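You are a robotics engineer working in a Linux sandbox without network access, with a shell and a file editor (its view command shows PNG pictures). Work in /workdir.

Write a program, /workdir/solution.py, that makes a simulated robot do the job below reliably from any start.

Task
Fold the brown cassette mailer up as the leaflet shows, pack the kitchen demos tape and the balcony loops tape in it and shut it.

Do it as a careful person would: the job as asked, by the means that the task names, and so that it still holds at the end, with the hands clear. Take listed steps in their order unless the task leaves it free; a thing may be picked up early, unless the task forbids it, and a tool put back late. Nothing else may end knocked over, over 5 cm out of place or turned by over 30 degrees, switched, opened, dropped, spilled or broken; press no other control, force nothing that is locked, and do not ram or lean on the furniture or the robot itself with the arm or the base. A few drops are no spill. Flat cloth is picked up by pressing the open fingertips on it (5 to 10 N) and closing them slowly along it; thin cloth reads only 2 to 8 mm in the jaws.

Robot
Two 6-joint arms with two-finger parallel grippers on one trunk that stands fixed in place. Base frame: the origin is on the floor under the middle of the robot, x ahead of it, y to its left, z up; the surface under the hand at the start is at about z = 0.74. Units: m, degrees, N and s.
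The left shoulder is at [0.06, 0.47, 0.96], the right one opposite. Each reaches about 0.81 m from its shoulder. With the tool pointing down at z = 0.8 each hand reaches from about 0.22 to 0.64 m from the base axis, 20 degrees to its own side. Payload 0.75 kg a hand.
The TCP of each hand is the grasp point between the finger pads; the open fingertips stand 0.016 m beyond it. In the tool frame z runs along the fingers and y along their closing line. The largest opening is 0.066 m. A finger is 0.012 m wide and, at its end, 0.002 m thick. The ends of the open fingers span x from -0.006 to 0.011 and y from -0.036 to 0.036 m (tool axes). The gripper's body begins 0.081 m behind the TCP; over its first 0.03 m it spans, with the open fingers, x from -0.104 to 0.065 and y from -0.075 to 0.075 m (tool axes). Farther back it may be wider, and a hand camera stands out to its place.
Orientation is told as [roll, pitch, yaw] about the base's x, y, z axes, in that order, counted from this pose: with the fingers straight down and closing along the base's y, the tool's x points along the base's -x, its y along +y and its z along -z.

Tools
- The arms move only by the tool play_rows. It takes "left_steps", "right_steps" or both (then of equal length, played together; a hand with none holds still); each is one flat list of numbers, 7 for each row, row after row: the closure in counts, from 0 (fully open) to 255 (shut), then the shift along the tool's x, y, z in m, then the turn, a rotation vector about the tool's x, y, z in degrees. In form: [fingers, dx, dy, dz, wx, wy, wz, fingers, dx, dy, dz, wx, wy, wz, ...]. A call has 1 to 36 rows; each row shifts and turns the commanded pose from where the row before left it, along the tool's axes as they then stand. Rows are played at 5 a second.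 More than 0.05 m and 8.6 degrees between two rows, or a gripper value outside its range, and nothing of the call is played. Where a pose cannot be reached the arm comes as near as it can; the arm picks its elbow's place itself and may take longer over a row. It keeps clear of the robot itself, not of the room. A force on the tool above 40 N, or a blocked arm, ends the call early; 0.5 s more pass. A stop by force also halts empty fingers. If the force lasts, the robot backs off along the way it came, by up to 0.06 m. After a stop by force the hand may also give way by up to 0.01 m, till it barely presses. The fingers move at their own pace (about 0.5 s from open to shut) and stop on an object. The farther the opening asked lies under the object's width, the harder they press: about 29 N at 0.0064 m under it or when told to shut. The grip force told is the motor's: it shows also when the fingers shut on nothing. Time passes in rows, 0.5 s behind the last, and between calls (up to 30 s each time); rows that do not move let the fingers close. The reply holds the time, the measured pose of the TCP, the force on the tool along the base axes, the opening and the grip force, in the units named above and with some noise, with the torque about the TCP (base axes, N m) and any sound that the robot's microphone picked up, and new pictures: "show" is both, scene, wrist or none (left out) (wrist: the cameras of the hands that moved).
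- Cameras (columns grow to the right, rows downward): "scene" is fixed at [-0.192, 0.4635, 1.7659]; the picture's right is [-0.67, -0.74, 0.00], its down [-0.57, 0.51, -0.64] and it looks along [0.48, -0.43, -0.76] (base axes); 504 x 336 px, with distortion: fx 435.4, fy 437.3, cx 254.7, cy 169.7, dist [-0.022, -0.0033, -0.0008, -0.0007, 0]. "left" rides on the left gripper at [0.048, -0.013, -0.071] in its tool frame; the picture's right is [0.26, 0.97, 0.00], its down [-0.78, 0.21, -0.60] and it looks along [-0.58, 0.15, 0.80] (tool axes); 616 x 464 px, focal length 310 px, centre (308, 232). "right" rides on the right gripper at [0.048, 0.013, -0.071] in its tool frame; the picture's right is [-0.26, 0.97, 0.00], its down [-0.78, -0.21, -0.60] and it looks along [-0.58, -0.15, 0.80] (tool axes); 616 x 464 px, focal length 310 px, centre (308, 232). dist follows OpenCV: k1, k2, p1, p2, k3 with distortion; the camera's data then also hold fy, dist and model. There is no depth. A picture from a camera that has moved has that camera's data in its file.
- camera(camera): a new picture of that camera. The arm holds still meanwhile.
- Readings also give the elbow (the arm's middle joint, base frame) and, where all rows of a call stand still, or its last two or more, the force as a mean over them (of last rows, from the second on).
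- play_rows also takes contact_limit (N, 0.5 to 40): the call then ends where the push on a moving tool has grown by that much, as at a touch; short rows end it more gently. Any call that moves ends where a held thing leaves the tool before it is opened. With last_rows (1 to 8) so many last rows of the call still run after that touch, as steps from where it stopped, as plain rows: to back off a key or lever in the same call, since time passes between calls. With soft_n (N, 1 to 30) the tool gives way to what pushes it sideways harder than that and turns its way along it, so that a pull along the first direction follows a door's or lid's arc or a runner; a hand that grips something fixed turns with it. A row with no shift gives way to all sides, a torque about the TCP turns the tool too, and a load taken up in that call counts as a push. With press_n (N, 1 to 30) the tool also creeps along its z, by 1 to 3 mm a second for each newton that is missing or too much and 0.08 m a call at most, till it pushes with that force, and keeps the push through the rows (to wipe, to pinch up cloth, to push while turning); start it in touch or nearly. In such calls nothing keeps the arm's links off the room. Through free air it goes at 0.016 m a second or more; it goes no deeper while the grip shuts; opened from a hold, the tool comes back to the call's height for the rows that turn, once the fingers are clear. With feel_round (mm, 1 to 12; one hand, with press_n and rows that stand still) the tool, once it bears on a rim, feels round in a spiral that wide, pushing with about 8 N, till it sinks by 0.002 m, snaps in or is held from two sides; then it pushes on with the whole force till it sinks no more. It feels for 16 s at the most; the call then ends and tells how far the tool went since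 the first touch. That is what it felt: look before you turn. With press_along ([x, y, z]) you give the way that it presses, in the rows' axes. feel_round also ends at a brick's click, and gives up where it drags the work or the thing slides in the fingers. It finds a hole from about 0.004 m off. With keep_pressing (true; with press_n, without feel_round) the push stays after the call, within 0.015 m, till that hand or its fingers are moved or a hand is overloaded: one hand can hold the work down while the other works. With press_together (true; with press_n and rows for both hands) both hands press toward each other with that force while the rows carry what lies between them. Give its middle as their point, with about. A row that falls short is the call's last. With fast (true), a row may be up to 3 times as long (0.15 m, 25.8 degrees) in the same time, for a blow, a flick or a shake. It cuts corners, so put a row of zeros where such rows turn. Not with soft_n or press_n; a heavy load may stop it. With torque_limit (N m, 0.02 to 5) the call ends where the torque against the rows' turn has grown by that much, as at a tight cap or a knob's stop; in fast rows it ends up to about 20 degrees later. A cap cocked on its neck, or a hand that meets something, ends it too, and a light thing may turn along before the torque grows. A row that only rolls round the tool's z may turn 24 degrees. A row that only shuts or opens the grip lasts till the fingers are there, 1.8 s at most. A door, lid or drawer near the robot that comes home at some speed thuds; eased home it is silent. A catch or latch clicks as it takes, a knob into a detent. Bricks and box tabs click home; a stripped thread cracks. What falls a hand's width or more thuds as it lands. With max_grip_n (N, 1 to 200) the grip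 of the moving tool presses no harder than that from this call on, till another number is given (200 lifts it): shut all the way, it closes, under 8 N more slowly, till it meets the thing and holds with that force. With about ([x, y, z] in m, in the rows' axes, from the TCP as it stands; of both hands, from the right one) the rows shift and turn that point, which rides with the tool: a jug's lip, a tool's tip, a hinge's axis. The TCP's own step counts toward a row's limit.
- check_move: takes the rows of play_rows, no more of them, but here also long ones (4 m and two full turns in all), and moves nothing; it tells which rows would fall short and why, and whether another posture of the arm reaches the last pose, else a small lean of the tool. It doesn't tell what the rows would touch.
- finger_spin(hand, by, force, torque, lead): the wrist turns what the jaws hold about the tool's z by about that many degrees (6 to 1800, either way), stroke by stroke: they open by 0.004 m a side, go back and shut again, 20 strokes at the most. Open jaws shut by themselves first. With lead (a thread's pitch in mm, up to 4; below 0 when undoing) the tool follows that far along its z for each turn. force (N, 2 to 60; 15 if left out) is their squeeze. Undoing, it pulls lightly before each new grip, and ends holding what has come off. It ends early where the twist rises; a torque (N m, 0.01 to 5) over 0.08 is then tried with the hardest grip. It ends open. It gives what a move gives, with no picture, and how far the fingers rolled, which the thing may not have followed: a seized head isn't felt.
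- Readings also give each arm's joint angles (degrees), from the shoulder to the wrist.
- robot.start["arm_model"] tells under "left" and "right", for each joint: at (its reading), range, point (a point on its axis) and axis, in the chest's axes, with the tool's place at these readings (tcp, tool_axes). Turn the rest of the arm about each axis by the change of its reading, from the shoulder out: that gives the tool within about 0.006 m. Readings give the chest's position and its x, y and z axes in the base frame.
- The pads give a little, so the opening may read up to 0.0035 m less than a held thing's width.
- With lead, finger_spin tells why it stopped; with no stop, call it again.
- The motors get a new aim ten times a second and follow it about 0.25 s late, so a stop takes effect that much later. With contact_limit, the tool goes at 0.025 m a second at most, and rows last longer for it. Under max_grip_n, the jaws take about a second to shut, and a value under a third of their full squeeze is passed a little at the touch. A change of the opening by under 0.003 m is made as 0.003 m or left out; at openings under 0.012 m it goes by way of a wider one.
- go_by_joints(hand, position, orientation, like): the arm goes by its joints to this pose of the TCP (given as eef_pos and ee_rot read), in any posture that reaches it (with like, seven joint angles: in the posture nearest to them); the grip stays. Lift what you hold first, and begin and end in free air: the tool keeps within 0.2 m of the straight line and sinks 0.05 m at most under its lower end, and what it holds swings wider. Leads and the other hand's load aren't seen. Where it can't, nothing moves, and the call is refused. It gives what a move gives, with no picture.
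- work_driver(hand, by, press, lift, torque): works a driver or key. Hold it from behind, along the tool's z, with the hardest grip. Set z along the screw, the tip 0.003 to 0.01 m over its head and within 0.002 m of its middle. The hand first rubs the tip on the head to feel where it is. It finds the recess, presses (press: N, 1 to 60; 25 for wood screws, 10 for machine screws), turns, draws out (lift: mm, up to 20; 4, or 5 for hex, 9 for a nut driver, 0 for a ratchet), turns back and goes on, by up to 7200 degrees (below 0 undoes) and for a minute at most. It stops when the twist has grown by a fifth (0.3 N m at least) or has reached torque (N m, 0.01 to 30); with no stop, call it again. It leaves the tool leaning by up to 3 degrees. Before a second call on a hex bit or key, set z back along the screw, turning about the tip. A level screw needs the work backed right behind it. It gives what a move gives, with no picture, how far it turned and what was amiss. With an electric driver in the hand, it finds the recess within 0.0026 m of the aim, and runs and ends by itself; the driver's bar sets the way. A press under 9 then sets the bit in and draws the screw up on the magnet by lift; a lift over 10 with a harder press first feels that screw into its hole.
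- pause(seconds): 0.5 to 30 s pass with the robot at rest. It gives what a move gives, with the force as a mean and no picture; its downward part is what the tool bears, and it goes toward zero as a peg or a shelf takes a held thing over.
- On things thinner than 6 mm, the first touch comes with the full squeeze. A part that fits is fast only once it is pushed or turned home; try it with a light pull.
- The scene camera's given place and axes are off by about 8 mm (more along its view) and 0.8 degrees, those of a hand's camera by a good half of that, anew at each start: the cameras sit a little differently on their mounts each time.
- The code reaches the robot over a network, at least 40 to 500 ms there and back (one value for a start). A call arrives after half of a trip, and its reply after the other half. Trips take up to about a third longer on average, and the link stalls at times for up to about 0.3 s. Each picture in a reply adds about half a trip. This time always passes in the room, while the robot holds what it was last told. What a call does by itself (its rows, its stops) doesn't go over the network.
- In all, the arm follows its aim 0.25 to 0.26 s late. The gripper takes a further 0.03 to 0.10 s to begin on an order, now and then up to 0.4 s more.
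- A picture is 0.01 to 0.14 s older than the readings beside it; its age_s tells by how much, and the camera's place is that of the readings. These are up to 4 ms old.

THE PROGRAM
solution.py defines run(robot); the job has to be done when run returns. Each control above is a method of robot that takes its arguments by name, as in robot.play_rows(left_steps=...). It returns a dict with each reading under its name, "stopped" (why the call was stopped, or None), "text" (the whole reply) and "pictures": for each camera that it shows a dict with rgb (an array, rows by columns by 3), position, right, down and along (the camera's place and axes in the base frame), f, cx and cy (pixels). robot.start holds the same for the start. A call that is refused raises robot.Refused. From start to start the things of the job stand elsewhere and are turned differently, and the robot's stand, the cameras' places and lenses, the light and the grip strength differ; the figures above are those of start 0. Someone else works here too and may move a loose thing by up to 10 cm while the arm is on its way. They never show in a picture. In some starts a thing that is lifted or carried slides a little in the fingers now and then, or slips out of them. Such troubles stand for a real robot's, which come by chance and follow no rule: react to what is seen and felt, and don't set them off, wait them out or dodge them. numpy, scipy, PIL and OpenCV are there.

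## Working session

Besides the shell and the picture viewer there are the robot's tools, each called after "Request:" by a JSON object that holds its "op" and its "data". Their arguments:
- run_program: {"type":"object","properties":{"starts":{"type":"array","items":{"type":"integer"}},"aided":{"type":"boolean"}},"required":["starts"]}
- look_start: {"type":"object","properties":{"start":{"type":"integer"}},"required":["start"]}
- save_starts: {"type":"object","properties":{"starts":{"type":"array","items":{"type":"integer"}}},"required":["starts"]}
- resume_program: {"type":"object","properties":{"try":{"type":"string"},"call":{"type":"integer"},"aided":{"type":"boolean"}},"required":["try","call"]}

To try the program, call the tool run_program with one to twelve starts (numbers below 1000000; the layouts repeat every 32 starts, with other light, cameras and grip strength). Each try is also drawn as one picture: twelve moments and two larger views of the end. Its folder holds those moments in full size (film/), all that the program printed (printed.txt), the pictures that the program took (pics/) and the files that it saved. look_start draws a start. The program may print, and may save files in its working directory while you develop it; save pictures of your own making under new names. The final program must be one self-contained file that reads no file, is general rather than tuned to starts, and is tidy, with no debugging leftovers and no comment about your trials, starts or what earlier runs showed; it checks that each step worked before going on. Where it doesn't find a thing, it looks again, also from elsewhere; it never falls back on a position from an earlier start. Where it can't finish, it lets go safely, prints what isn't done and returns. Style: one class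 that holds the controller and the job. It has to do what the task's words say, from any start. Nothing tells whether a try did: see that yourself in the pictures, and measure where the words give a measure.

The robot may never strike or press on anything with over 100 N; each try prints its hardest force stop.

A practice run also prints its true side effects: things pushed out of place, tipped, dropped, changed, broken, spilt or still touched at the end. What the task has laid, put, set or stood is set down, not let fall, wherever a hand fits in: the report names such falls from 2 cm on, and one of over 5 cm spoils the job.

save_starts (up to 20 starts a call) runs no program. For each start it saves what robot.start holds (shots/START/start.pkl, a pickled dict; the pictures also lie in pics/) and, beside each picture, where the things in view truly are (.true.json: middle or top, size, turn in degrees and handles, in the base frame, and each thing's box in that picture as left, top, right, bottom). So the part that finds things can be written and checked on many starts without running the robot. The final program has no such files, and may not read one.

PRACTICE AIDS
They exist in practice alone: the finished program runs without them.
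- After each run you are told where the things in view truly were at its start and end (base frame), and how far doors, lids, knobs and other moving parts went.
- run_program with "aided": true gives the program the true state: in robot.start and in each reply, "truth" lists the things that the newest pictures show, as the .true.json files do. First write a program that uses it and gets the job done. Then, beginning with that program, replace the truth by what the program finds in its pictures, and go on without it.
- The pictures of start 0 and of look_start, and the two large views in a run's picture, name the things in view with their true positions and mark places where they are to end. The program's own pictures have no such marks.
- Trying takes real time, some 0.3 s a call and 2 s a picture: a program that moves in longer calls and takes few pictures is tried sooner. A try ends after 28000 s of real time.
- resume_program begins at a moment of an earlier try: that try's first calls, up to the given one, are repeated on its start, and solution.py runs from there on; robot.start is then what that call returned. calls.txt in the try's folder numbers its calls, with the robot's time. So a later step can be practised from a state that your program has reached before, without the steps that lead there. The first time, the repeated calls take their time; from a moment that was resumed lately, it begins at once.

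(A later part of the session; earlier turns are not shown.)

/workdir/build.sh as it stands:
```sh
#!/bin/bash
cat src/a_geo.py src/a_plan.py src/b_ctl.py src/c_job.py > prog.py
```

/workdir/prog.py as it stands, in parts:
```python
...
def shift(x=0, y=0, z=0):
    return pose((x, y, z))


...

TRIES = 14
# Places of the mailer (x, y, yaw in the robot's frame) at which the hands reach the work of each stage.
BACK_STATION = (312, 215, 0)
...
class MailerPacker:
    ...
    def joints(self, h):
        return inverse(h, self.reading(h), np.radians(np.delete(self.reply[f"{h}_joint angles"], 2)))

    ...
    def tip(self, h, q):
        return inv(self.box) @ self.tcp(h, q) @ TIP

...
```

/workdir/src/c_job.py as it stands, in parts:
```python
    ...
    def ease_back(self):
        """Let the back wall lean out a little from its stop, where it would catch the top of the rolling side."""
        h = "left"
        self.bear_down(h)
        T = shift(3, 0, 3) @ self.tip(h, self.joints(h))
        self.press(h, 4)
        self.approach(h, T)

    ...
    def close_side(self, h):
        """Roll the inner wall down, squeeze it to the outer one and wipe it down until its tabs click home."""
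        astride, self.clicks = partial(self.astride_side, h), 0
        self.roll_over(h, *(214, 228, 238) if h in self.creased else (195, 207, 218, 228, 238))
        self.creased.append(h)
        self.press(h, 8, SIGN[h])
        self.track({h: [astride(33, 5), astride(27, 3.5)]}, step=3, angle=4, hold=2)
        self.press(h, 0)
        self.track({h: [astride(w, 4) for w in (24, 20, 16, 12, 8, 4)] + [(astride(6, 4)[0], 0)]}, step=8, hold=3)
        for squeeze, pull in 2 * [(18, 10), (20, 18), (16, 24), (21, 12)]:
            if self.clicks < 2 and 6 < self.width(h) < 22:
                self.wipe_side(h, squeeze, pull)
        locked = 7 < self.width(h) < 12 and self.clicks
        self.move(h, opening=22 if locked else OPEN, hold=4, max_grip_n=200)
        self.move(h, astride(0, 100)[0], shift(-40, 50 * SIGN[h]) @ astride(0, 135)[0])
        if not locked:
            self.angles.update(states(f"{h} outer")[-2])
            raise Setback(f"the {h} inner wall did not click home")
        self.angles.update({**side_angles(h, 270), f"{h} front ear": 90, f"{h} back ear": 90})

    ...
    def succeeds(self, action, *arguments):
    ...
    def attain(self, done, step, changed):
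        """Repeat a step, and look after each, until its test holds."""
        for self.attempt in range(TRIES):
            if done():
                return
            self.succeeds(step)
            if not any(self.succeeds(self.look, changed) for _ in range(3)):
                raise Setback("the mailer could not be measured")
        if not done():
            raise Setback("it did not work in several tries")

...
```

Request:
{"op": "run_program", "data": {"starts": [116,118,119,120,75,77,70,74], "aided": true}}

```text
start 116: the program ran to its end; ended at 911 s after 322 calls; force stops 0; side effects: none; picture: runs/108_start116/film.png
truly, at the start (base frame, m): brown cassette mailer middle [0.36, -0.019, 0.741], turned -93.0 degrees; kitchen demos tape middle [0.441, -0.266, 0.784], turned -83.0 degrees; brown cassette mailer inside top [0.364, -0.019, 0.743], turned -93.0 degrees; balcony loops tape middle [0.451, -0.345, 0.784], turned -83.0 degrees; brown cassette mailer left outer wall middle [0.366, 0.093, 0.741], turned to -0.0 degrees (shut 90.0, open 0.0); brown cassette mailer left front ear middle [0.285, 0.088, 0.741], turned to -0.0 degrees (shut 90.0, open 0.0); brown cassette mailer front wall middle [0.279, -0.015, 0.741], turned to 0.0 degrees (shut 90.0, open 0.0); brown cassette mailer left wall top middle [0.367, 0.126, 0.741], turned to 0.0 degrees (shut 90.0, open 0.0); brown cassette mailer left back ear middle [0.445, 0.08, 0.741], turned to 0.0 degrees (shut 90.0, open 0.0); brown cassette mailer back wall middle [0.442, -0.023, 0.741], turned to -0.0 degrees (shut 90.0, open 0.0); brown cassette mailer left inner wall middle [0.369, 0.158, 0.741], turned to 0.0 degrees (shut 90.0, open 0.0); brown cassette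 mailer right outer wall middle [0.355, -0.131, 0.741], turned to -0.0 degrees (shut 90.0, open 0.0); brown cassette mailer right front ear middle [0.276, -0.118, 0.741], turned to -0.0 degrees (shut 90.0, open 0.0); brown cassette mailer left lid wing middle [0.526, 0.067, 0.741], turned to 0.0 degrees (shut 90.0, open 0.0); brown cassette mailer lid middle [0.522, -0.026, 0.741], turned to -0.0 degrees (shut 90.0, open 0.0); brown cassette mailer right back ear middle [0.436, -0.125, 0.741], turned to 0.0 degrees (shut 90.0, open 0.0)
truly, at the end (base frame, m): brown cassette mailer middle [0.338, 0.128, 0.741], turned -94.0 degrees; kitchen demos tape middle [0.441, -0.266, 0.784], turned -83.0 degrees; brown cassette mailer inside top [0.342, 0.128, 0.743], turned -94.0 degrees; balcony loops tape middle [0.451, -0.345, 0.784], turned -83.0 degrees; brown cassette mailer tuck flap middle [0.4, 0.124, 0.926], turned to -0.0 degrees (shut 90.0, open 0.0); brown cassette mailer right lid wing middle [0.39, 0.031, 0.851], turned to -1.4 degrees (shut 90.0, open 0.0); brown cassette mailer left lid wing middle [0.402, 0.217, 0.851], turned to 0.2 degrees (shut 90.0, open 0.0); brown cassette mailer lid middle [0.396, 0.124, 0.85], turned to -0.6 degrees (shut 90.0, open 0.0); brown cassette mailer right wall top middle [0.333, 0.048, 0.799], turned to 92.7 degrees (shut 90.0, open 0.0); brown cassette mailer left front ear middle [0.313, 0.21, 0.77], turned to 89.4 degrees (shut 90.0, open 0.0); brown cassette mailer right outer wall middle [0.333, 0.045, 0.771], turned to 89.5 degrees (shut 90.0, open 0.0); brown cassette mailer right inner wall middle [0.333, 0.052, 0.771], turned to 86.6 degrees (shut 90.0, open 0.0); brown cassette mailer right back ear middle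 [0.364, 0.046, 0.77], turned to 89.4 degrees (shut 90.0, open 0.0); brown cassette mailer left back ear middle [0.376, 0.212, 0.77], turned to 74.1 degrees (shut 90.0, open 0.0); brown cassette mailer right front ear middle [0.303, 0.05, 0.77], turned to 89.4 degrees (shut 90.0, open 0.0); brown cassette mailer left inner wall middle [0.351, 0.304, 0.752], turned to 0.7 degrees (shut 90.0, open 0.0)
truly, parts that move: brown cassette mailer left outer wall turns from 90 (shut) to 0 (open) degrees: -0 at the start, -0 to 24.9 on the way, 6.1 at the end; brown cassette mailer left front ear turns from 90 (shut) to 0 (open) degrees: -0 at the start, -28.1 to 149.5 on the way, 89.4 at the end; brown cassette mailer front wall turns from 90 (shut) to 0 (open) degrees: 0 at the start, 0 to 144.4 on the way, 87.9 at the end; brown cassette mailer left wall top turns from 90 (shut) to 0 (open) degrees: 0 at the start, 0 to 7 on the way, 0.6 at the end; brown cassette mailer left back ear turns from 90 (shut) to 0 (open) degrees: 0 at the start, -21.8 to 136.2 on the way, 74.1 at the end; brown cassette mailer back wall turns from 90 (shut) to 0 (open) degrees: -0 at the start, -0 to 133 on the way, 87.7 at the end; brown cassette mailer left inner wall turns from 90 (shut) to 0 (open) degrees: 0 at the start, 0 to 2 on the way, 0.7 at the end; brown cassette mailer right outer wall turns from 90 (shut) to 0 (open) degrees: -0 at the start, -0 to 90.5 on the way, 89.5 at the end
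0 setbacks; stopped by hook

start 118: the program ran to its end; ended at 917 s after 329 calls; force stops 0; side effects: none; picture: runs/108_start118/film.png
truly, at the start (base frame, m): brown cassette mailer middle [0.375, 0.14, 0.741], turned -84.0 degrees; kitchen demos tape middle [0.489, -0.126, 0.784], turned -89.0 degrees; brown cassette mailer inside top [0.379, 0.14, 0.743], turned -84.0 degrees; balcony loops tape middle [0.49, -0.206, 0.784], turned -89.0 degrees; tape stand middle [0.489, -0.166, 0.753], turned -89.0 degrees; brown cassette mailer right inner wall middle [0.394, -0.036, 0.741], turned to 0.0 degrees (shut 90.0, open 0.0); brown cassette mailer right wall top middle [0.391, -0.004, 0.741], turned to 0.0 degrees (shut 90.0, open 0.0); brown cassette mailer right outer wall middle [0.387, 0.028, 0.741], turned to -0.0 degrees (shut 90.0, open 0.0); brown cassette mailer right front ear middle [0.307, 0.029, 0.741], turned to -0.0 degrees (shut 90.0, open 0.0); brown cassette mailer right back ear middle [0.466, 0.046, 0.741], turned to 0.0 degrees (shut 90.0, open 0.0); brown cassette mailer front wall middle [0.295, 0.131, 0.741], turned to 0.0 degrees (shut 90.0, open 0.0); brown cassette mailer left front ear middle [0.285, 0.234, 0.741], turned to -0.0 degrees (shut 90.0, open 0.0); brown cassette mailer left outer wall middle [0.363, 0.252, 0.741], turned to -0.0 degrees (shut 90.0, open 0.0); brown cassette mailer back wall middle [0.456, 0.149, 0.741], turned to -0.0 degrees (shut 90.0, open 0.0); brown cassette mailer right lid wing middle [0.546, 0.065, 0.741], turned to 0.0 degrees (shut 90.0, open 0.0); brown cassette mailer left wall top middle [0.36, 0.284, 0.741], turned to 0.0 degrees (shut 90.0, open 0.0)
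truly, at the end (base frame, m): brown cassette mailer middle [0.338, 0.125, 0.741], turned -95.0 degrees; kitchen demos tape middle [0.489, -0.126, 0.784], turned -89.0 degrees; brown cassette mailer inside top [0.342, 0.124, 0.743], turned -95.0 degrees; balcony loops tape middle [0.49, -0.206, 0.784], turned -89.0 degrees; brown cassette mailer tuck flap middle [0.399, 0.119, 0.926], turned to -0.0 degrees (shut 90.0, open 0.0); brown cassette mailer right lid wing middle [0.387, 0.027, 0.851], turned to -1.4 degrees (shut 90.0, open 0.0); brown cassette mailer left lid wing middle [0.404, 0.212, 0.851], turned to 0.6 degrees (shut 90.0, open 0.0); brown cassette mailer lid middle [0.395, 0.119, 0.85], turned to -0.5 degrees (shut 90.0, open 0.0); brown cassette mailer right wall top middle [0.331, 0.045, 0.799], turned to 92.2 degrees (shut 90.0, open 0.0); brown cassette mailer right outer wall middle [0.33, 0.042, 0.771], turned to 89.5 degrees (shut 90.0, open 0.0); brown cassette mailer right inner wall middle [0.331, 0.049, 0.771], turned to 87.1 degrees (shut 90.0, open 0.0); brown cassette mailer left front ear middle [0.315, 0.21, 0.77], turned to 82.5 degrees (shut 90.0, open 0.0); brown cassette mailer right front ear middle [0.3, 0.048, 0.77], turned to 89.4 degrees (shut 90.0, open 0.0); brown cassette mailer right back ear middle [0.361, 0.042, 0.77], turned to 89.4 degrees (shut 90.0, open 0.0); brown cassette mailer left back ear middle [0.377, 0.206, 0.77], turned to 77.3 degrees (shut 90.0, open 0.0); brown cassette mailer left inner wall middle [0.355, 0.3, 0.751], turned to 0.6 degrees (shut 90.0, open 0.0)
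truly, parts that move: brown cassette mailer right inner wall turns from 90 (shut) to 0 (open) degrees: 0 at the start, 0 to 106.9 on the way, 87.1 at the end; brown cassette mailer right wall top turns from 90 (shut) to 0 (open) degrees: 0 at the start, 0 to 96.1 on the way, 92.2 at the end; brown cassette mailer right outer wall turns from 90 (shut) to 0 (open) degrees: -0 at the start, -0 to 90.5 on the way, 89.5 at the end; brown cassette mailer right front ear turns from 90 (shut) to 0 (open) degrees: -0 at the start, -14.9 to 148 on the way, 89.4 at the end; brown cassette mailer right back ear turns from 90 (shut) to 0 (open) degrees: 0 at the start, -0.4 to 130.6 on the way, 89.4 at the end; brown cassette mailer front wall turns from 90 (shut) to 0 (open) degrees: 0 at the start, -0.4 to 143 on the way, 88 at the end; brown cassette mailer left front ear turns from 90 (shut) to 0 (open) degrees: -0 at the start, -28.2 to 139.4 on the way, 82.5 at the end; brown cassette mailer left outer wall turns from 90 (shut) to 0 (open) degrees: -0 at the start, -0 to 23.2 on the way, 5.5 at the end
0 setbacks; stopped by hook

start 119: the program ran to its end; ended at 870 s after 318 calls; force stops 0; side effects: none; picture: runs/108_start119/film.png
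truly, at the start (base frame, m): brown cassette mailer middle [0.376, 0.086, 0.742], turned -119.0 degrees; kitchen demos tape middle [0.315, -0.143, 0.785], turned -67.0 degrees; brown cassette mailer inside top [0.38, 0.084, 0.743], turned -119.0 degrees; balcony loops tape middle [0.347, -0.216, 0.784], turned -67.0 degrees; brown cassette mailer front wall middle [0.305, 0.126, 0.742], turned to -0.0 degrees (shut 90.0, open 0.0); brown cassette mailer left front ear middle [0.357, 0.215, 0.742], turned to -0.0 degrees (shut 90.0, open 0.0); brown cassette mailer left outer wall middle [0.431, 0.184, 0.742], turned to -0.0 degrees (shut 90.0, open 0.0); brown cassette mailer right front ear middle [0.256, 0.035, 0.742], turned to -0.0 degrees (shut 90.0, open 0.0); brown cassette mailer left wall top middle [0.447, 0.212, 0.742], turned to 0.0 degrees (shut 90.0, open 0.0); brown cassette mailer right outer wall middle [0.321, -0.012, 0.742], turned to 0.0 degrees (shut 90.0, open 0.0); brown cassette mailer back wall middle [0.447, 0.046, 0.742], turned to 0.0 degrees (shut 90.0, open 0.0); tape stand middle [0.331, -0.179, 0.754], turned -67.0 degrees; brown cassette mailer left inner wall middle [0.463, 0.24, 0.742], turned to 0.0 degrees (shut 90.0, open 0.0); brown cassette mailer left back ear middle [0.496, 0.136, 0.742], turned to -0.0 degrees (shut 90.0, open 0.0); brown cassette mailer right wall top middle [0.305, -0.04, 0.742], turned to -0.1 degrees (shut 90.0, open 0.0); brown cassette mailer right inner wall middle [0.289, -0.068, 0.742], turned to -0.0 degrees (shut 90.0, open 0.0)
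truly, at the end (base frame, m): brown cassette mailer middle [0.346, 0.125, 0.741], turned -95.0 degrees; kitchen demos tape middle [0.315, -0.142, 0.784], turned -67.0 degrees; brown cassette mailer inside top [0.35, 0.125, 0.743], turned -95.0 degrees; balcony loops tape middle [0.346, -0.215, 0.784], turned -67.0 degrees; brown cassette mailer tuck flap middle [0.406, 0.12, 0.926], turned to -0.0 degrees (shut 90.0, open 0.0); brown cassette mailer right lid wing middle [0.394, 0.027, 0.851], turned to -1.0 degrees (shut 90.0, open 0.0); brown cassette mailer left lid wing middle [0.411, 0.213, 0.851], turned to 1.2 degrees (shut 90.0, open 0.0); brown cassette mailer lid middle [0.403, 0.12, 0.85], turned to -0.1 degrees (shut 90.0, open 0.0); brown cassette mailer right wall top middle [0.339, 0.045, 0.799], turned to 92.5 degrees (shut 90.0, open 0.0); brown cassette mailer right outer wall middle [0.338, 0.042, 0.771], turned to 89.5 degrees (shut 90.0, open 0.0); brown cassette mailer right inner wall middle [0.339, 0.049, 0.771], turned to 86.8 degrees (shut 90.0, open 0.0); brown cassette mailer left front ear middle [0.323, 0.207, 0.77], turned to 91.9 degrees (shut 90.0, open 0.0); brown cassette mailer right front ear middle [0.308, 0.048, 0.77], turned to 89.4 degrees (shut 90.0, open 0.0); brown cassette mailer right back ear middle [0.369, 0.042, 0.77], turned to 89.4 degrees (shut 90.0, open 0.0); brown cassette mailer left back ear middle [0.386, 0.208, 0.77], turned to 73.2 degrees (shut 90.0, open 0.0); brown cassette mailer left inner wall middle [0.362, 0.3, 0.751], turned to 0.6 degrees (shut 90.0, open 0.0)
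truly, parts that move: brown cassette mailer front wall turns from 90 (shut) to 0 (open) degrees: -0 at the start, -0 to 143.8 on the way, 87.9 at the end; brown cassette mailer left front ear turns from 90 (shut) to 0 (open) degrees: -0 at the start, -28.3 to 154 on the way, 91.9 at the end; brown cassette mailer left outer wall turns from 90 (shut) to 0 (open) degrees: -0 at the start, -0 to 24.5 on the way, 5.6 at the end; brown cassette mailer right front ear turns from 90 (shut) to 0 (open) degrees: -0 at the start, -20.7 to 142.9 on the way, 89.4 at the end; brown cassette mailer left wall top turns from 90 (shut) to 0 (open) degrees: 0 at the start, 0 to 7.9 on the way, 0.7 at the end; brown cassette mailer right outer wall turns from 90 (shut) to 0 (open) degrees: 0 at the start, 0 to 90.5 on the way, 89.5 at the end; brown cassette mailer back wall turns from 90 (shut) to 0 (open) degrees: 0 at the start, -0.1 to 132.9 on the way, 87.7 at the end; brown cassette mailer left inner wall turns from 90 (shut) to 0 (open) degrees: 0 at the start, 0 to 2.2 on the way, 0.6 at the end
0 setbacks; stopped by hook

start 120: the program ran to its end; ended at 890 s after 321 calls; force stops 0; side effects: none; picture: runs/108_start120/film.png
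truly, at the start (base frame, m): brown cassette mailer middle [0.323, 0.172, 0.741], turned -101.0 degrees; kitchen demos tape middle [0.374, -0.11, 0.784], turned -74.0 degrees; brown cassette mailer inside top [0.327, 0.172, 0.743], turned -101.0 degrees; balcony loops tape middle [0.396, -0.187, 0.784], turned -74.0 degrees; brown cassette mailer right inner wall middle [0.291, -0.001, 0.741], turned to 0.0 degrees (shut 90.0, open 0.0); brown cassette mailer right wall top middle [0.296, 0.03, 0.741], turned to 0.0 degrees (shut 90.0, open 0.0); tape stand middle [0.385, -0.148, 0.753], turned -74.0 degrees; brown cassette mailer right outer wall middle [0.302, 0.062, 0.741], turned to -0.0 degrees (shut 90.0, open 0.0); brown cassette mailer right back ear middle [0.383, 0.056, 0.741], turned to 0.0 degrees (shut 90.0, open 0.0); brown cassette mailer right front ear middle [0.225, 0.086, 0.741], turned to -0.0 degrees (shut 90.0, open 0.0); brown cassette mailer right lid wing middle [0.465, 0.051, 0.741], turned to 0.0 degrees (shut 90.0, open 0.0); brown cassette mailer back wall middle [0.403, 0.157, 0.741], turned to -0.0 degrees (shut 90.0, open 0.0); brown cassette mailer front wall middle [0.243, 0.187, 0.741], turned to 0.0 degrees (shut 90.0, open 0.0); brown cassette mailer left outer wall middle [0.344, 0.283, 0.741], turned to -0.0 degrees (shut 90.0, open 0.0); brown cassette mailer left front ear middle [0.264, 0.288, 0.741], turned to -0.0 degrees (shut 90.0, open 0.0); brown cassette mailer left back ear middle [0.421, 0.259, 0.741], turned to 0.0 degrees (shut 90.0, open 0.0)
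truly, at the end (base frame, m): brown cassette mailer middle [0.345, 0.13, 0.741], turned -95.0 degrees; kitchen demos tape middle [0.374, -0.11, 0.784], turned -74.0 degrees; brown cassette mailer inside top [0.349, 0.13, 0.743], turned -95.0 degrees; balcony loops tape middle [0.396, -0.187, 0.784], turned -74.0 degrees; brown cassette mailer tuck flap middle [0.404, 0.125, 0.926], turned to -0.0 degrees (shut 90.0, open 0.0); brown cassette mailer right lid wing middle [0.394, 0.033, 0.851], turned to -1.2 degrees (shut 90.0, open 0.0); brown cassette mailer left lid wing middle [0.408, 0.218, 0.851], turned to 1.3 degrees (shut 90.0, open 0.0); brown cassette mailer lid middle [0.401, 0.125, 0.85], turned to 0.6 degrees (shut 90.0, open 0.0); brown cassette mailer right wall top middle [0.339, 0.05, 0.799], turned to 93.0 degrees (shut 90.0, open 0.0); brown cassette mailer left front ear middle [0.321, 0.214, 0.77], turned to 86.0 degrees (shut 90.0, open 0.0); brown cassette mailer right outer wall middle [0.339, 0.047, 0.771], turned to 89.5 degrees (shut 90.0, open 0.0); brown cassette mailer right inner wall middle [0.339, 0.054, 0.771], turned to 86.3 degrees (shut 90.0, open 0.0); brown cassette mailer right front ear middle [0.309, 0.052, 0.77], turned to 89.4 degrees (shut 90.0, open 0.0); brown cassette mailer right back ear middle [0.37, 0.048, 0.77], turned to 89.4 degrees (shut 90.0, open 0.0); brown cassette mailer left back ear middle [0.384, 0.215, 0.77], turned to 69.1 degrees (shut 90.0, open 0.0); brown cassette mailer left inner wall middle [0.359, 0.305, 0.751], turned to 0.6 degrees (shut 90.0, open 0.0)
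truly, parts that move: brown cassette mailer right inner wall turns from 90 (shut) to 0 (open) degrees: 0 at the start, -0.2 to 111.4 on the way, 86.3 at the end; brown cassette mailer right wall top turns from 90 (shut) to 0 (open) degrees: 0 at the start, -0.2 to 94.2 on the way, 93 at the end; brown cassette mailer right outer wall turns from 90 (shut) to 0 (open) degrees: -0 at the start, -0 to 90.5 on the way, 89.5 at the end; brown cassette mailer right back ear turns from 90 (shut) to 0 (open) degrees: 0 at the start, -0.8 to 136 on the way, 89.4 at the end; brown cassette mailer right front ear turns from 90 (shut) to 0 (open) degrees: -0 at the start, -23.3 to 142.7 on the way, 89.4 at the end; brown cassette mailer right lid wing turns from 90 (shut) to 0 (open) degrees: 0 at the start, -2.8 to 0.5 on the way, -1.2 at the end; brown cassette mailer back wall turns from 90 (shut) to 0 (open) degrees: -0 at the start, -0.1 to 132.8 on the way, 87.8 at the end; brown cassette mailer front wall turns from 90 (shut) to 0 (open) degrees: 0 at the start, -0.1 to 144.8 on the way, 88 at the end
0 setbacks; stopped by hook

start 75: the program ran to its end; ended at 856 s after 304 calls; force stops 1, the hardest at 40 N; side effects: none; picture: runs/108_start75/film.png
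truly, at the start (base frame, m): brown cassette mailer middle [0.369, 0.19, 0.741], turned -56.0 degrees; kitchen demos tape middle [0.341, -0.12, 0.784], turned -80.0 degrees; brown cassette mailer inside top [0.372, 0.192, 0.743], turned -56.0 degrees; balcony loops tape middle [0.355, -0.198, 0.784], turned -80.0 degrees; tape stand middle [0.348, -0.159, 0.753], turned -80.0 degrees; brown cassette mailer back wall middle [0.436, 0.236, 0.741], turned to -0.0 degrees (shut 90.0, open 0.0); brown cassette mailer front wall middle [0.302, 0.144, 0.741], turned to 0.0 degrees (shut 90.0, open 0.0); brown cassette mailer left outer wall middle [0.306, 0.283, 0.741], turned to -0.0 degrees (shut 90.0, open 0.0); brown cassette mailer right outer wall middle [0.432, 0.097, 0.741], turned to -0.0 degrees (shut 90.0, open 0.0); brown cassette mailer left back ear middle [0.377, 0.32, 0.741], turned to 0.0 degrees (shut 90.0, open 0.0); brown cassette mailer left front ear middle [0.245, 0.23, 0.741], turned to -0.0 degrees (shut 90.0, open 0.0); brown cassette mailer right back ear middle [0.493, 0.15, 0.741], turned to 0.0 degrees (shut 90.0, open 0.0); brown cassette mailer right front ear middle [0.36, 0.06, 0.741], turned to -0.0 degrees (shut 90.0, open 0.0); brown cassette mailer left wall top middle [0.288, 0.31, 0.741], turned to 0.0 degrees (shut 90.0, open 0.0); brown cassette mailer right wall top middle [0.45, 0.07, 0.741], turned to 0.0 degrees (shut 90.0, open 0.0); brown cassette mailer lid middle [0.502, 0.281, 0.741], turned to -0.0 degrees (shut 90.0, open 0.0)
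truly, at the end (base frame, m): brown cassette mailer middle [0.34, 0.126, 0.741], turned -95.0 degrees; kitchen demos tape middle [0.341, -0.12, 0.784], turned -80.0 degrees; brown cassette mailer inside top [0.344, 0.126, 0.743], turned -95.0 degrees; balcony loops tape middle [0.355, -0.198, 0.784], turned -80.0 degrees; brown cassette mailer tuck flap middle [0.401, 0.121, 0.926], turned to -0.0 degrees (shut 90.0, open 0.0); brown cassette mailer right lid wing middle [0.39, 0.028, 0.851], turned to -1.4 degrees (shut 90.0, open 0.0); brown cassette mailer left lid wing middle [0.405, 0.214, 0.851], turned to 0.2 degrees (shut 90.0, open 0.0); brown cassette mailer lid middle [0.397, 0.121, 0.85], turned to -0.6 degrees (shut 90.0, open 0.0); brown cassette mailer right wall top middle [0.333, 0.046, 0.799], turned to 92.4 degrees (shut 90.0, open 0.0); brown cassette mailer right outer wall middle [0.333, 0.043, 0.771], turned to 89.5 degrees (shut 90.0, open 0.0); brown cassette mailer left front ear middle [0.316, 0.208, 0.77], turned to 90.2 degrees (shut 90.0, open 0.0); brown cassette mailer right inner wall middle [0.333, 0.05, 0.771], turned to 86.9 degrees (shut 90.0, open 0.0); brown cassette mailer right back ear middle [0.363, 0.044, 0.77], turned to 89.4 degrees (shut 90.0, open 0.0); brown cassette mailer right front ear middle [0.303, 0.049, 0.77], turned to 89.4 degrees (shut 90.0, open 0.0); brown cassette mailer left back ear middle [0.378, 0.207, 0.77], turned to 79.7 degrees (shut 90.0, open 0.0); brown cassette mailer left inner wall middle [0.355, 0.302, 0.752], turned to 0.7 degrees (shut 90.0, open 0.0)
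truly, parts that move: brown cassette mailer back wall turns from 90 (shut) to 0 (open) degrees: -0 at the start, -0.2 to 132.1 on the way, 87.7 at the end; brown cassette mailer front wall turns from 90 (shut) to 0 (open) degrees: 0 at the start, 0 to 144.2 on the way, 87.9 at the end; brown cassette mailer left outer wall turns from 90 (shut) to 0 (open) degrees: -0 at the start, -0.1 to 24.8 on the way, 6.2 at the end; brown cassette mailer right outer wall turns from 90 (shut) to 0 (open) degrees: -0 at the start, -0 to 90.5 on the way, 89.5 at the end; brown cassette mailer left back ear turns from 90 (shut) to 0 (open) degrees: 0 at the start, -21.7 to 134.4 on the way, 79.7 at the end; brown cassette mailer left front ear turns from 90 (shut) to 0 (open) degrees: -0 at the start, -28.4 to 151.4 on the way, 90.2 at the end; brown cassette mailer right back ear turns from 90 (shut) to 0 (open) degrees: 0 at the start, -0.9 to 136.2 on the way, 89.4 at the end; brown cassette mailer right front ear turns from 90 (shut) to 0 (open) degrees: -0 at the start, -21.8 to 142.1 on the way, 89.4 at the end
1 setbacks; stopped by hook

start 77: the program ran to its end; ended at 872 s after 308 calls; force stops 0; side effects: none; picture: runs/108_start77/film.png
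truly, at the start (base frame, m): brown cassette mailer middle [0.303, 0.15, 0.741], turned -94.0 degrees; kitchen demos tape middle [0.406, -0.125, 0.784], turned -75.0 degrees; brown cassette mailer inside top [0.307, 0.15, 0.743], turned -94.0 degrees; balcony loops tape middle [0.426, -0.202, 0.784], turned -75.0 degrees; brown cassette mailer left back ear middle [0.39, 0.248, 0.741], turned to 0.0 degrees (shut 90.0, open 0.0); tape stand middle [0.416, -0.164, 0.753], turned -75.0 degrees; brown cassette mailer left outer wall middle [0.31, 0.262, 0.741], turned to -0.0 degrees (shut 90.0, open 0.0); brown cassette mailer back wall middle [0.385, 0.145, 0.741], turned to -0.0 degrees (shut 90.0, open 0.0); brown cassette mailer left wall top middle [0.312, 0.295, 0.741], turned to 0.0 degrees (shut 90.0, open 0.0); brown cassette mailer right inner wall middle [0.292, -0.026, 0.741], turned to 0.0 degrees (shut 90.0, open 0.0); brown cassette mailer left inner wall middle [0.314, 0.326, 0.741], turned to 0.0 degrees (shut 90.0, open 0.0); brown cassette mailer left lid wing middle [0.471, 0.233, 0.741], turned to 0.0 degrees (shut 90.0, open 0.0); brown cassette mailer left front ear middle [0.23, 0.258, 0.741], turned to -0.0 degrees (shut 90.0, open 0.0); brown cassette mailer right wall top middle [0.294, 0.005, 0.741], turned to 0.0 degrees (shut 90.0, open 0.0); brown cassette mailer lid middle [0.464, 0.14, 0.741], turned to -0.0 degrees (shut 90.0, open 0.0); brown cassette mailer front wall middle [0.222, 0.155, 0.741], turned to -0.0 degrees (shut 90.0, open 0.0)
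truly, at the end (base frame, m): brown cassette mailer middle [0.339, 0.123, 0.741], turned -95.0 degrees; kitchen demos tape middle [0.406, -0.125, 0.784], turned -75.0 degrees; brown cassette mailer inside top [0.343, 0.122, 0.743], turned -95.0 degrees; balcony loops tape middle [0.426, -0.202, 0.784], turned -75.0 degrees; brown cassette mailer tuck flap middle [0.399, 0.117, 0.926], turned to -0.0 degrees (shut 90.0, open 0.0); brown cassette mailer right lid wing middle [0.388, 0.025, 0.851], turned to -1.4 degrees (shut 90.0, open 0.0); brown cassette mailer left lid wing middle [0.404, 0.21, 0.851], turned to 0.3 degrees (shut 90.0, open 0.0); brown cassette mailer lid middle [0.396, 0.118, 0.85], turned to -0.5 degrees (shut 90.0, open 0.0); brown cassette mailer right wall top middle [0.331, 0.043, 0.799], turned to 93.3 degrees (shut 90.0, open 0.0); brown cassette mailer right outer wall middle [0.331, 0.04, 0.771], turned to 89.5 degrees (shut 90.0, open 0.0); brown cassette mailer right inner wall middle [0.332, 0.047, 0.771], turned to 86.0 degrees (shut 90.0, open 0.0); brown cassette mailer left front ear middle [0.316, 0.207, 0.77], turned to 85.5 degrees (shut 90.0, open 0.0); brown cassette mailer right back ear middle [0.362, 0.04, 0.77], turned to 89.4 degrees (shut 90.0, open 0.0); brown cassette mailer right front ear middle [0.301, 0.046, 0.77], turned to 89.4 degrees (shut 90.0, open 0.0); brown cassette mailer left back ear middle [0.378, 0.204, 0.77], turned to 77.6 degrees (shut 90.0, open 0.0); brown cassette mailer left inner wall middle [0.355, 0.298, 0.751], turned to 0.5 degrees (shut 90.0, open 0.0)
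truly, parts that move: brown cassette mailer left back ear turns from 90 (shut) to 0 (open) degrees: 0 at the start, -18.6 to 135.1 on the way, 77.6 at the end; brown cassette mailer left outer wall turns from 90 (shut) to 0 (open) degrees: -0 at the start, -0 to 24.9 on the way, 5.8 at the end; brown cassette mailer back wall turns from 90 (shut) to 0 (open) degrees: -0 at the start, -0.1 to 132.8 on the way, 87.7 at the end; brown cassette mailer left wall top turns from 90 (shut) to 0 (open) degrees: 0 at the start, 0 to 6.7 on the way, 0.4 at the end; brown cassette mailer right inner wall turns from 90 (shut) to 0 (open) degrees: 0 at the start, -0.4 to 111.7 on the way, 86 at the end; brown cassette mailer left inner wall turns from 90 (shut) to 0 (open) degrees: 0 at the start, -0.1 to 4.5 on the way, 0.5 at the end; brown cassette mailer left lid wing turns from 90 (shut) to 0 (open) degrees: 0 at the start, 0 to 0.4 on the way, 0.3 at the end; brown cassette mailer left front ear turns from 90 (shut) to 0 (open) degrees: -0 at the start, -27.8 to 144 on the way, 85.5 at the end
0 setbacks; stopped by hook

start 70: the program ran to its end; ended at 897 s after 323 calls; force stops 0; side effects: none; picture: runs/108_start70/film.png
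truly, at the start (base frame, m): brown cassette mailer middle [0.353, 0.012, 0.741], turned -100.0 degrees; kitchen demos tape middle [0.482, -0.216, 0.784], turned -97.0 degrees; brown cassette mailer inside top [0.357, 0.011, 0.743], turned -100.0 degrees; balcony loops tape middle [0.472, -0.295, 0.784], turned -97.0 degrees; brown cassette mailer right inner wall middle [0.324, -0.162, 0.741], turned to 0.0 degrees (shut 90.0, open 0.0); brown cassette mailer right wall top middle [0.329, -0.131, 0.741], turned to 0.0 degrees (shut 90.0, open 0.0); tape stand middle [0.477, -0.255, 0.753], turned -97.0 degrees; brown cassette mailer right outer wall middle [0.334, -0.099, 0.741], turned to -0.0 degrees (shut 90.0, open 0.0); brown cassette mailer right back ear middle [0.415, -0.103, 0.741], turned to 0.0 degrees (shut 90.0, open 0.0); brown cassette mailer right front ear middle [0.257, -0.076, 0.741], turned to -0.0 degrees (shut 90.0, open 0.0); brown cassette mailer right lid wing middle [0.497, -0.107, 0.741], turned to 0.0 degrees (shut 90.0, open 0.0); brown cassette mailer left outer wall middle [0.372, 0.123, 0.741], turned to -0.0 degrees (shut 90.0, open 0.0); brown cassette mailer left front ear middle [0.292, 0.127, 0.741], turned to -0.0 degrees (shut 90.0, open 0.0); brown cassette mailer left wall top middle [0.378, 0.155, 0.741], turned to 0.0 degrees (shut 90.0, open 0.0); brown cassette mailer front wall middle [0.273, 0.026, 0.741], turned to -0.0 degrees (shut 90.0, open 0.0); brown cassette mailer left back ear middle [0.45, 0.1, 0.741], turned to 0.0 degrees (shut 90.0, open 0.0)
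truly, at the end (base frame, m): brown cassette mailer middle [0.348, 0.131, 0.741], turned -95.0 degrees; kitchen demos tape middle [0.482, -0.216, 0.784], turned -97.0 degrees; brown cassette mailer inside top [0.352, 0.13, 0.743], turned -95.0 degrees; balcony loops tape middle [0.472, -0.295, 0.784], turned -97.0 degrees; brown cassette mailer tuck flap middle [0.407, 0.126, 0.926], turned to -0.0 degrees (shut 90.0, open 0.0); brown cassette mailer right lid wing middle [0.396, 0.033, 0.851], turned to 1.0 degrees (shut 90.0, open 0.0); brown cassette mailer left lid wing middle [0.409, 0.219, 0.851], turned to 7.9 degrees (shut 90.0, open 0.0); brown cassette mailer lid middle [0.404, 0.126, 0.85], turned to 0.2 degrees (shut 90.0, open 0.0); brown cassette mailer right wall top middle [0.341, 0.051, 0.8], turned to 88.9 degrees (shut 90.0, open 0.0); brown cassette mailer right outer wall middle [0.341, 0.047, 0.771], turned to 89.5 degrees (shut 90.0, open 0.0); brown cassette mailer left front ear middle [0.324, 0.213, 0.77], turned to 89.2 degrees (shut 90.0, open 0.0); brown cassette mailer right inner wall middle [0.342, 0.055, 0.771], turned to 90.4 degrees (shut 90.0, open 0.0); brown cassette mailer right front ear middle [0.311, 0.053, 0.77], turned to 89.4 degrees (shut 90.0, open 0.0); brown cassette mailer right back ear middle [0.372, 0.048, 0.77], turned to 89.4 degrees (shut 90.0, open 0.0); brown cassette mailer left back ear middle [0.387, 0.214, 0.77], turned to 73.7 degrees (shut 90.0, open 0.0); brown cassette mailer left inner wall middle [0.363, 0.306, 0.752], turned to 0.7 degrees (shut 90.0, open 0.0)
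truly, parts that move: brown cassette mailer right inner wall turns from 90 (shut) to 0 (open) degrees: 0 at the start, -0.2 to 111.9 on the way, 90.4 at the end; brown cassette mailer right wall top turns from 90 (shut) to 0 (open) degrees: 0 at the start, -0.1 to 89.5 on the way, 88.9 at the end; brown cassette mailer right outer wall turns from 90 (shut) to 0 (open) degrees: -0 at the start, -0 to 90.5 on the way, 89.5 at the end; brown cassette mailer right back ear turns from 90 (shut) to 0 (open) degrees: 0 at the start, -0.3 to 133.2 on the way, 89.4 at the end; brown cassette mailer right front ear turns from 90 (shut) to 0 (open) degrees: -0 at the start, -23.1 to 142 on the way, 89.4 at the end; brown cassette mailer right lid wing turns from 90 (shut) to 0 (open) degrees: 0 at the start, 0 to 1 on the way, 1 at the end; brown cassette mailer left outer wall turns from 90 (shut) to 0 (open) degrees: -0 at the start, -0 to 24.1 on the way, 6.4 at the end; brown cassette mailer left front ear turns from 90 (shut) to 0 (open) degrees: -0 at the start, -29.8 to 148 on the way, 89.2 at the end
0 setbacks; stopped by hook

start 74: the program ran to its end; ended at 915 s after 317 calls; force stops 0; side effects: none; picture: runs/108_start74/film.png
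truly, at the start (base frame, m): brown cassette mailer middle [0.319, 0.04, 0.741], turned -63.0 degrees; kitchen demos tape middle [0.377, -0.227, 0.784], turned -94.0 degrees; brown cassette mailer inside top [0.323, 0.042, 0.743], turned -63.0 degrees; balcony loops tape middle [0.372, -0.307, 0.784], turned -94.0 degrees; brown cassette mailer back wall middle [0.392, 0.077, 0.741], turned to -0.0 degrees (shut 90.0, open 0.0); brown cassette mailer left back ear middle [0.343, 0.168, 0.741], turned to 0.0 degrees (shut 90.0, open 0.0); brown cassette mailer left outer wall middle [0.267, 0.14, 0.741], turned to -0.0 degrees (shut 90.0, open 0.0); brown cassette mailer lid middle [0.462, 0.114, 0.741], turned to -0.0 degrees (shut 90.0, open 0.0); brown cassette mailer front wall middle [0.247, 0.003, 0.741], turned to 0.0 degrees (shut 90.0, open 0.0); brown cassette mailer right back ear middle [0.437, -0.015, 0.741], turned to 0.0 degrees (shut 90.0, open 0.0); brown cassette mailer right outer wall middle [0.371, -0.06, 0.741], turned to -0.0 degrees (shut 90.0, open 0.0); brown cassette mailer left wall top middle [0.253, 0.169, 0.741], turned to 0.0 degrees (shut 90.0, open 0.0); brown cassette mailer left lid wing middle [0.42, 0.197, 0.741], turned to 0.0 degrees (shut 90.0, open 0.0); brown cassette mailer left front ear middle [0.201, 0.095, 0.741], turned to -0.0 degrees (shut 90.0, open 0.0); brown cassette mailer right lid wing middle [0.506, 0.031, 0.741], turned to 0.0 degrees (shut 90.0, open 0.0); brown cassette mailer right wall top middle [0.385, -0.089, 0.741], turned to 0.0 degrees (shut 90.0, open 0.0)
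truly, at the end (base frame, m): brown cassette mailer middle [0.342, 0.12, 0.741], turned -97.0 degrees; kitchen demos tape middle [0.377, -0.227, 0.784], turned -94.0 degrees; brown cassette mailer inside top [0.346, 0.119, 0.743], turned -97.0 degrees; balcony loops tape middle [0.372, -0.307, 0.784], turned -94.0 degrees; brown cassette mailer tuck flap middle [0.403, 0.112, 0.926], turned to -0.0 degrees (shut 90.0, open 0.0); brown cassette mailer right lid wing middle [0.388, 0.02, 0.851], turned to -1.4 degrees (shut 90.0, open 0.0); brown cassette mailer left lid wing middle [0.41, 0.205, 0.851], turned to 0.3 degrees (shut 90.0, open 0.0); brown cassette mailer lid middle [0.399, 0.113, 0.85], turned to -0.6 degrees (shut 90.0, open 0.0); brown cassette mailer right wall top middle [0.332, 0.04, 0.799], turned to 91.7 degrees (shut 90.0, open 0.0); brown cassette mailer right outer wall middle [0.332, 0.037, 0.771], turned to 89.5 degrees (shut 90.0, open 0.0); brown cassette mailer right inner wall middle [0.333, 0.044, 0.771], turned to 87.6 degrees (shut 90.0, open 0.0); brown cassette mailer left front ear middle [0.322, 0.204, 0.77], turned to 87.2 degrees (shut 90.0, open 0.0); brown cassette mailer right back ear middle [0.363, 0.036, 0.77], turned to 89.4 degrees (shut 90.0, open 0.0); brown cassette mailer right front ear middle [0.302, 0.044, 0.77], turned to 89.4 degrees (shut 90.0, open 0.0); brown cassette mailer left back ear middle [0.385, 0.202, 0.77], turned to 71.5 degrees (shut 90.0, open 0.0); brown cassette mailer left inner wall middle [0.364, 0.294, 0.751], turned to 0.7 degrees (shut 90.0, open 0.0)
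truly, parts that move: brown cassette mailer back wall turns from 90 (shut) to 0 (open) degrees: -0 at the start, -0.2 to 133.2 on the way, 87.7 at the end; brown cassette mailer left back ear turns from 90 (shut) to 0 (open) degrees: 0 at the start, -21.2 to 133.1 on the way, 71.5 at the end; brown cassette mailer left outer wall turns from 90 (shut) to 0 (open) degrees: -0 at the start, -0 to 22.2 on the way, 5.3 at the end; brown cassette mailer lid turns from 90 (shut) to 0 (open) degrees: -0 at the start, -0.6 to 0.4 on the way, -0.6 at the end; brown cassette mailer front wall turns from 90 (shut) to 0 (open) degrees: 0 at the start, -0.1 to 143.5 on the way, 87.9 at the end; brown cassette mailer right back ear turns from 90 (shut) to 0 (open) degrees: 0 at the start, 0 to 132.8 on the way, 89.4 at the end; brown cassette mailer right outer wall turns from 90 (shut) to 0 (open) degrees: -0 at the start, -0 to 90.5 on the way, 89.5 at the end; brown cassette mailer left wall top turns from 90 (shut) to 0 (open) degrees: 0 at the start, 0 to 3 on the way, 0.6 at the end
0 setbacks; stopped by hook
```

```bash
cd /workdir; for d in runs/108_start*; do echo -n "$d "; grep -E "squared|eased|^[0-9]+ (roll|clos).*ro=|click|close_side calls" $d/log.txt | sed -E 's/F \[[^]]*\]//; s/ g[0-9]+//; s/ fr=[0-9.]+//; s/ lfe.*//; s/the held thing.*//' | tr '\n' '|' | sed -E 's/tip|ro=[0-9.]+|roll|clos | z[0-9]+|w[0-9.]+//g; s/held up/h/g; s/ +/ /g'; echo; done | cut -c1-640; grep -B2 -A3 "STOP.*force" runs/108_start75/log.txt | cut -c1-200
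```

```text
runs/108_start116  h 0.5 squared ba=92 lbe=78|291 [ -5.2 -53.6 61.2] dy 11 rt=70.0 ri=12.7 ba=91.7| h -3.4 h -0.1 eased 6 [11.2 72.5 42.6] [3.2 0.1 2.1] lbe=80.6 rt=71.0|298 [ -3.1 -54.1 34.7] dy 13 rt=93.0 ri=26.4 ba=84.2|299 [ -3.7 -63.1 20.2] dy 12 rt=95.0 ri=49.9 ba=84.9|300 [ -5.2 -72.2 2. ] dy 5 rt=90.3 ri=73.3 ba=85.2|301 [ -5.9 -81.7 1.9] dy 3 rt=73.0 ri=107.2 ba=83.9| 305 heard click, click| h 9.0 close_side calls 12|
runs/108_start118  h -0.2 squared ba=93 lbe=76|294 [ -7.5 -54.2 60.9] dy 14 rt=71.7 ri=12.3 ba=91.7| h -4.8 h -0.2 eased 5 [10.6 76.3 41.2] [ 3.3 -0.3 2. ] ba=85.5 lbe=79.9 rt=72.7|300 [ -6.6 -55.8 32.9] dy 12 rt=95.6 ri=29.2 ba=85.0|301 [ -7.2 -64.9 17.4] dy 6 rt=96.1 ri=50.3 ba=85.4|303 [ -6.9 -73.8 2.9] dy 1 rt=84.6 ri=78.0 ba=86.4|304 [ -2.9 -81.6 8.1] dy 1 rt=73.3 ri=106.9 ba=86.8| 308 heard click, click| h 11.6 close_side calls 13|
runs/108_start119  h -1.4 h -0.2 squared ba=93 lbe=77|279 [ -6.2 -52.3 64.4] dy 17 rt=64.7 ri=9.8 ba=89.5| h -4.6 h -0.1 eased 7 [ 8.6 75.2 40. ] [ 3.4 -1.3 3.1] ba=82.9 lbe=77.8 rt=66.7|287 [ -4.1 -55.2 35.6] dy 16 rt=80.1 ri=42.4 ba=81.2|288 [ -5.2 -64. 20.5] dy 11 rt=82.9 ri=63.9 ba=81.8|289 [ -6.5 -72.2 2. ] dy 5 rt=81.2 ri=81.3 ba=82.2|290 [ -5.9 -81.7 3.2] dy 3 rt=70.2 ri=109.8 ba=81.9| 300 heard click, click| h 11.7 close_side calls 18|
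runs/108_start120  h 0.4 squared ba=92 lbe=79|276 [ -4.9 -53.3 63.2] dy 15 rt=69.1 ri=12.4 ba=91.7| h -4.4 h -0.0 eased 7 [12. 73.4 41.6] [ 3. -0.3 3. ] ba=79.9 lbe=79.5 rt=70.9|284 [ -3.9 -53.6 36.6] dy 15 rt=77.3 ri=44.3 ba=79.6|285 [ -4.7 -61.3 23.6] dy 12 rt=75.1 ri=69.1 ba=79.8|286 [ -6.4 -72. 2.5] dy 6 rt=71.3 ri=92.3 ba=80.1|287 [ -5.7 -82. 3.2] dy 3 rt=69.4 ri=110.6 ba=80.7| 303 heard click, click| h 18.4 close_side calls 24|
runs/108_start70  h 0.5 squared ba=92 lbe=80|289 [ -6.8 -52.7 64.7] dy 23 rt=62.3 ri=9.9 ba=84.1| h -4.2 h -0.2 eased 6 [13.6 76.4 41.8] [ 3.4 -0.3 3.1] ba=83.8 lbe=82.7 rt=63.9|296 [ -4.5 -54.2 37.2] dy 22 rt=79.7 ri=46.7 ba=81.5|297 [ -6.1 -63.7 21.3] dy 15 rt=84.2 ri=66.7 ba=82.1|298 [ -7.3 -72.1 1.9] dy 3 rt=83.2 ri=80.1 ba=82.4|299 [ -5.3 -82.5 2.5] dy 2 rt=70.2 ri=109.9 ba=83.0| 303 heard click, click| h 9.8 close_side calls 12|
runs/108_start74  h -1.9 h -0.7 h -0.1 squared ba=92 lbe=73|282 [ -7. -54.8 61.8] dy 12 rt=65.5 ri=15.8 ba=91.6| h -2.8 h -0.2 eased 6 [10.3 75.7 40.6] [ 4.9 -0.2 2.6] ba=85.8 lbe=78.6 rt=66.4|289 [ -4.1 -53.7 35.6] dy 12 rt=92.7 ri=25.0 ba=84.2|290 [ -5.7 -63.5 19.6] dy 12 rt=95.0 ri=51.9 ba=84.8|292 [ -6.3 -72.5 2. ] dy 3 rt=82.6 ri=79.6 ba=85.8|293 [ -4.3 -81.6 6.6] dy 3 rt=70.2 ri=109.9 ba=85.7| 297 heard click, click| h 16.5 close_side calls 13|
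runs/108_start75  h -0.3 squared ba=92 lbe=77|272 [ -7.2 -54.1 61.7] dy 7 rt=67.3 ri=13.0| h -3.2 h -0.1 eased 5 [11. 74.2 42.8] [ 3.3 -0.1 2.3] lbe=80.2 rt=67.8|278 [ -5.2 -54.9 35.2] dy 11 rt=98.6 ri=17.8 ba=86.5|279 [ -6.6 -64. 20.6] dy 9 rt=98.7 ri=44.4 ba=86.5|280 [ -8.8 -72.5 2. ] dy 3 rt=97.6 ri=62.8 ba=86.2|281 [ -7.4 -82.3 3. ] dy 3 rt=71.3 ri=108.9 ba=85.5| 285 heard click, click| h 0.7 close_side calls 12|
runs/108_start77  h 1.3 squared ba=92 lbe=76|274 [ -4.6 -53.8 60.5] dy 9 rt=68.3 ri=15.2| h -2.1 h -0.1 eased 6 [11.4 73.7 43.9] [3.5 0.2 2.8] lbe=79.0 rt=69.0|281 [ -2.7 -55.7 33.8] dy 12 rt=89.1 ri=32.1 ba=83.4|282 [ -3.7 -65.2 18.7] dy 12 rt=91.2 ri=57.7 ba=83.9|284 [ -5.6 -73. 2.7] dy 4 rt=88.6 ri=73.6 ba=84.3|285 [ -5.1 -80.5 5.4] dy 5 rt=71.2 ri=108.9 ba=82.9| 289 heard click, click| h 19.9 close_side calls 13|
120 t276 box 418,218,-11 e[ 0.1  0.1 -0.1] q0.95 c0 ba=76/76 lbe=-3/-3
135 t304 box 418,218,-11 e[ 0.4 -0.5 -0.7] q0.95 c0 fr=-1 lfe=6/6
  141 STOP stopped in row 12 (left hand): the force on the tool passed its limit at 40 N (t
Setback: stopped in row 12 (left hand): the force on the tool passed its limit at 40 N (the readings are from after the stop); the commanded pose is now the measured one
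150 t332 box 420,207,-8 e[0.1 0.1 0.1] q0.95 c0 fr=-0 lfe=25/24
161 t352 box 415,223,-13 e[-0.  -0.1  0.1] q0.95 c0 fr=-1 lfe=26/25
```

```bash
cd /workdir; python3 - <<'E'
p='src/c_job.py';s=open(p).read()
s=s.replace('T = shift(3, 0, 3) @ self.tip(h, self.joints(h))','T = shift(2.3, 0, 1.8) @ self.tip(h, self.joints(h))')
s=s.replace('for squeeze, pull in 2 * [','for squeeze, pull in 3 * [')
s=s.replace('''        for self.attempt in range(TRIES):
            if done():
                return
            self.succeeds(step)
''','''        setbacks = 0
        for self.attempt in range(TRIES):
            if done() or setbacks == SETBACKS:
                break
            setbacks += not self.succeeds(step)
''')
open(p,'w').write(s)
p='src/a_plan.py';s=open(p).read()
s=s.replace('TRIES = 14\n','# For each stage: the most steps, and the most of them that may go wrong.\nTRIES, SETBACKS = 14, 5\n')
open(p,'w').write(s)
E
./build.sh; awk 'length>120{print FILENAME": "FNR": "$0}' prog.py; python3 -m pyflakes prog.py 2>&1 | head; python3 - <<'E'
import re,ast
s=open('/workdir/prog.py').read();t=ast.parse(s)
names=[n.name for n in ast.walk(t) if isinstance(n,(ast.FunctionDef,ast.ClassDef))]+[x.id for n in t.body if isinstance(n,ast.Assign) for a in n.targets for x in ast.walk(a) if isinstance(x,ast.Name)]
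print('unused',[n for n in set(names) if len(re.findall(r'\b'+n+r'\b',s))<2])
print([l.strip() for l in s.splitlines() if '#' in l and '----' not in l])
print(re.findall(r'print\(.*',s), 'open(' in s, 'truth' in s)
E
sed -n '/def attain/,/def run/p' prog.py; sed -n '/def find_tape/,/def tip_tape/p' prog.py
```

```text
python3.13: No module named pyflakes
unused ['__init__']
["# How far each joint trails its command, in degrees: for each N m of the arm's weight, through friction, and", '# for each N m of an outer load.', "# The angles that a side's three creases take on as it is pushed up and rolled over.", '# The angles at which a side comes to rest: flat, lifted, raised, sprung back from rolling, and locked.', '# For each stage: the most steps, and the most of them that may go wrong.', "# Places of the mailer (x, y, yaw in the robot's frame) at which the hands reach the work of each stage.", "# For each long wall: the grip's x and heading on its ear, the ear's course, the deepest bend, the angle at rest.", '# Postures of a hand as (yaw, fore, out): for the calibration views, and at the start and end of a sweep.', "# While rolling a side: the finger's x, and the courses of the hand's out, fore and yaw.", 'del slack["lid"]  # A shut lid has no edge of its own in the silhouette.', 'self.box = self.box @ shift(y=5)  # The mailer gives way a little as its side is pushed up.']
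['print(f"Setback: {setback}")', 'print("Done: both tapes are packed and the mailer is shut.")', 'print(f"Stopped: {setback}. Not done: {\', \'.join(stage[0] for stage in stages)}.")'] False False
    def attain(self, done, step, changed):
        """Repeat a step, and look after each, until its test holds."""
        setbacks = 0
        for self.attempt in range(TRIES):
            if done() or setbacks == SETBACKS:
                break
            setbacks += not self.succeeds(step)
            if not any(self.succeeds(self.look, changed) for _ in range(3)):
                raise Setback("the mailer could not be measured")
        if not done():
            raise Setback("it did not work in several tries")

    def run(self):
    def find_tape(self, name):
        """Find a tape from high up, then measure its spine from straight above; also tell whether it stands."""
        h, plane = "right", place(400, -220, 0) @ shift(z=79)

        def spine(T):
            self.swing(h, inv(self.box) @ T, OPEN)
            patch, error = colour_patch([self.view(h)], TAPES[name], plane, (220, 260), TAPE[:2])
            return plane @ patch, error

        for point in ((300, -180, 1000), (330, -280, 980), (280, -80, 1010), (260, -320, 1020)):
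            top, error = spine(aim(h, point))
            for _ in range(3):
                if error[0] < -70:
                    break
                top = pose(top[:3, 3]) @ turn(z=np.clip(yaw_of(top), -45, 45))
                was, (top, error) = top, spine(top @ aim(h, (-35, -13, 85)))
                if abs(error).max() < 9 and norm((top - was)[:3, 3]) < 12:
                    self.slots.setdefault(name, top)
                    return top, True
            if error[0] > -50 and error[1] > 20:
                return top, False
        raise Setback(f"the {name} is not to be seen")

    def sweep_stand(self, start, end):
        """Push a lying tape off the ribs of the stand by its edge, with the fingertips just above them."""
        h = "right"
        first, last = (inv(self.box) @ T @ aim(h, (0, 0, 16), 90, 0, 20) for T in (start, end))
        self.swing(h, up(first, 70), 50)
        self.approach(h, first)
        self.move(h, last, step=5, hold=1, contact_limit=25)
        self.move(h, up(last, 70))

    def slide_tape(self, face, *course):
        """Draw a lying tape through these places under both fingertips, which follow it down off the stand."""
        h = "right"
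        poses = [inv(self.box) @ T @ aim(h, (0, 0, 16), 90, 0, 12) for T in (face, *course)]
        pressing = dict(press_n=5, press_along=(-poses[0][2, :3]).tolist())
        self.swing(h, up(poses[0], 50), 50)
        self.approach(h, poses[0])
        try:
            self.move(h, hold=9, **pressing)
            self.move(h, *poses[1:], step=4, angle=2, hold=2, **pressing)
        finally:
            self.take_stock()
        self.move(h, up(self.goal(h), 80))

    def tip_tape(self, face):
```

```bash
cd /workdir; cp prog.py solution.py; python3 -c "import solution"; cp -r src /tmp/src_1242
```

```text
(no output)
```

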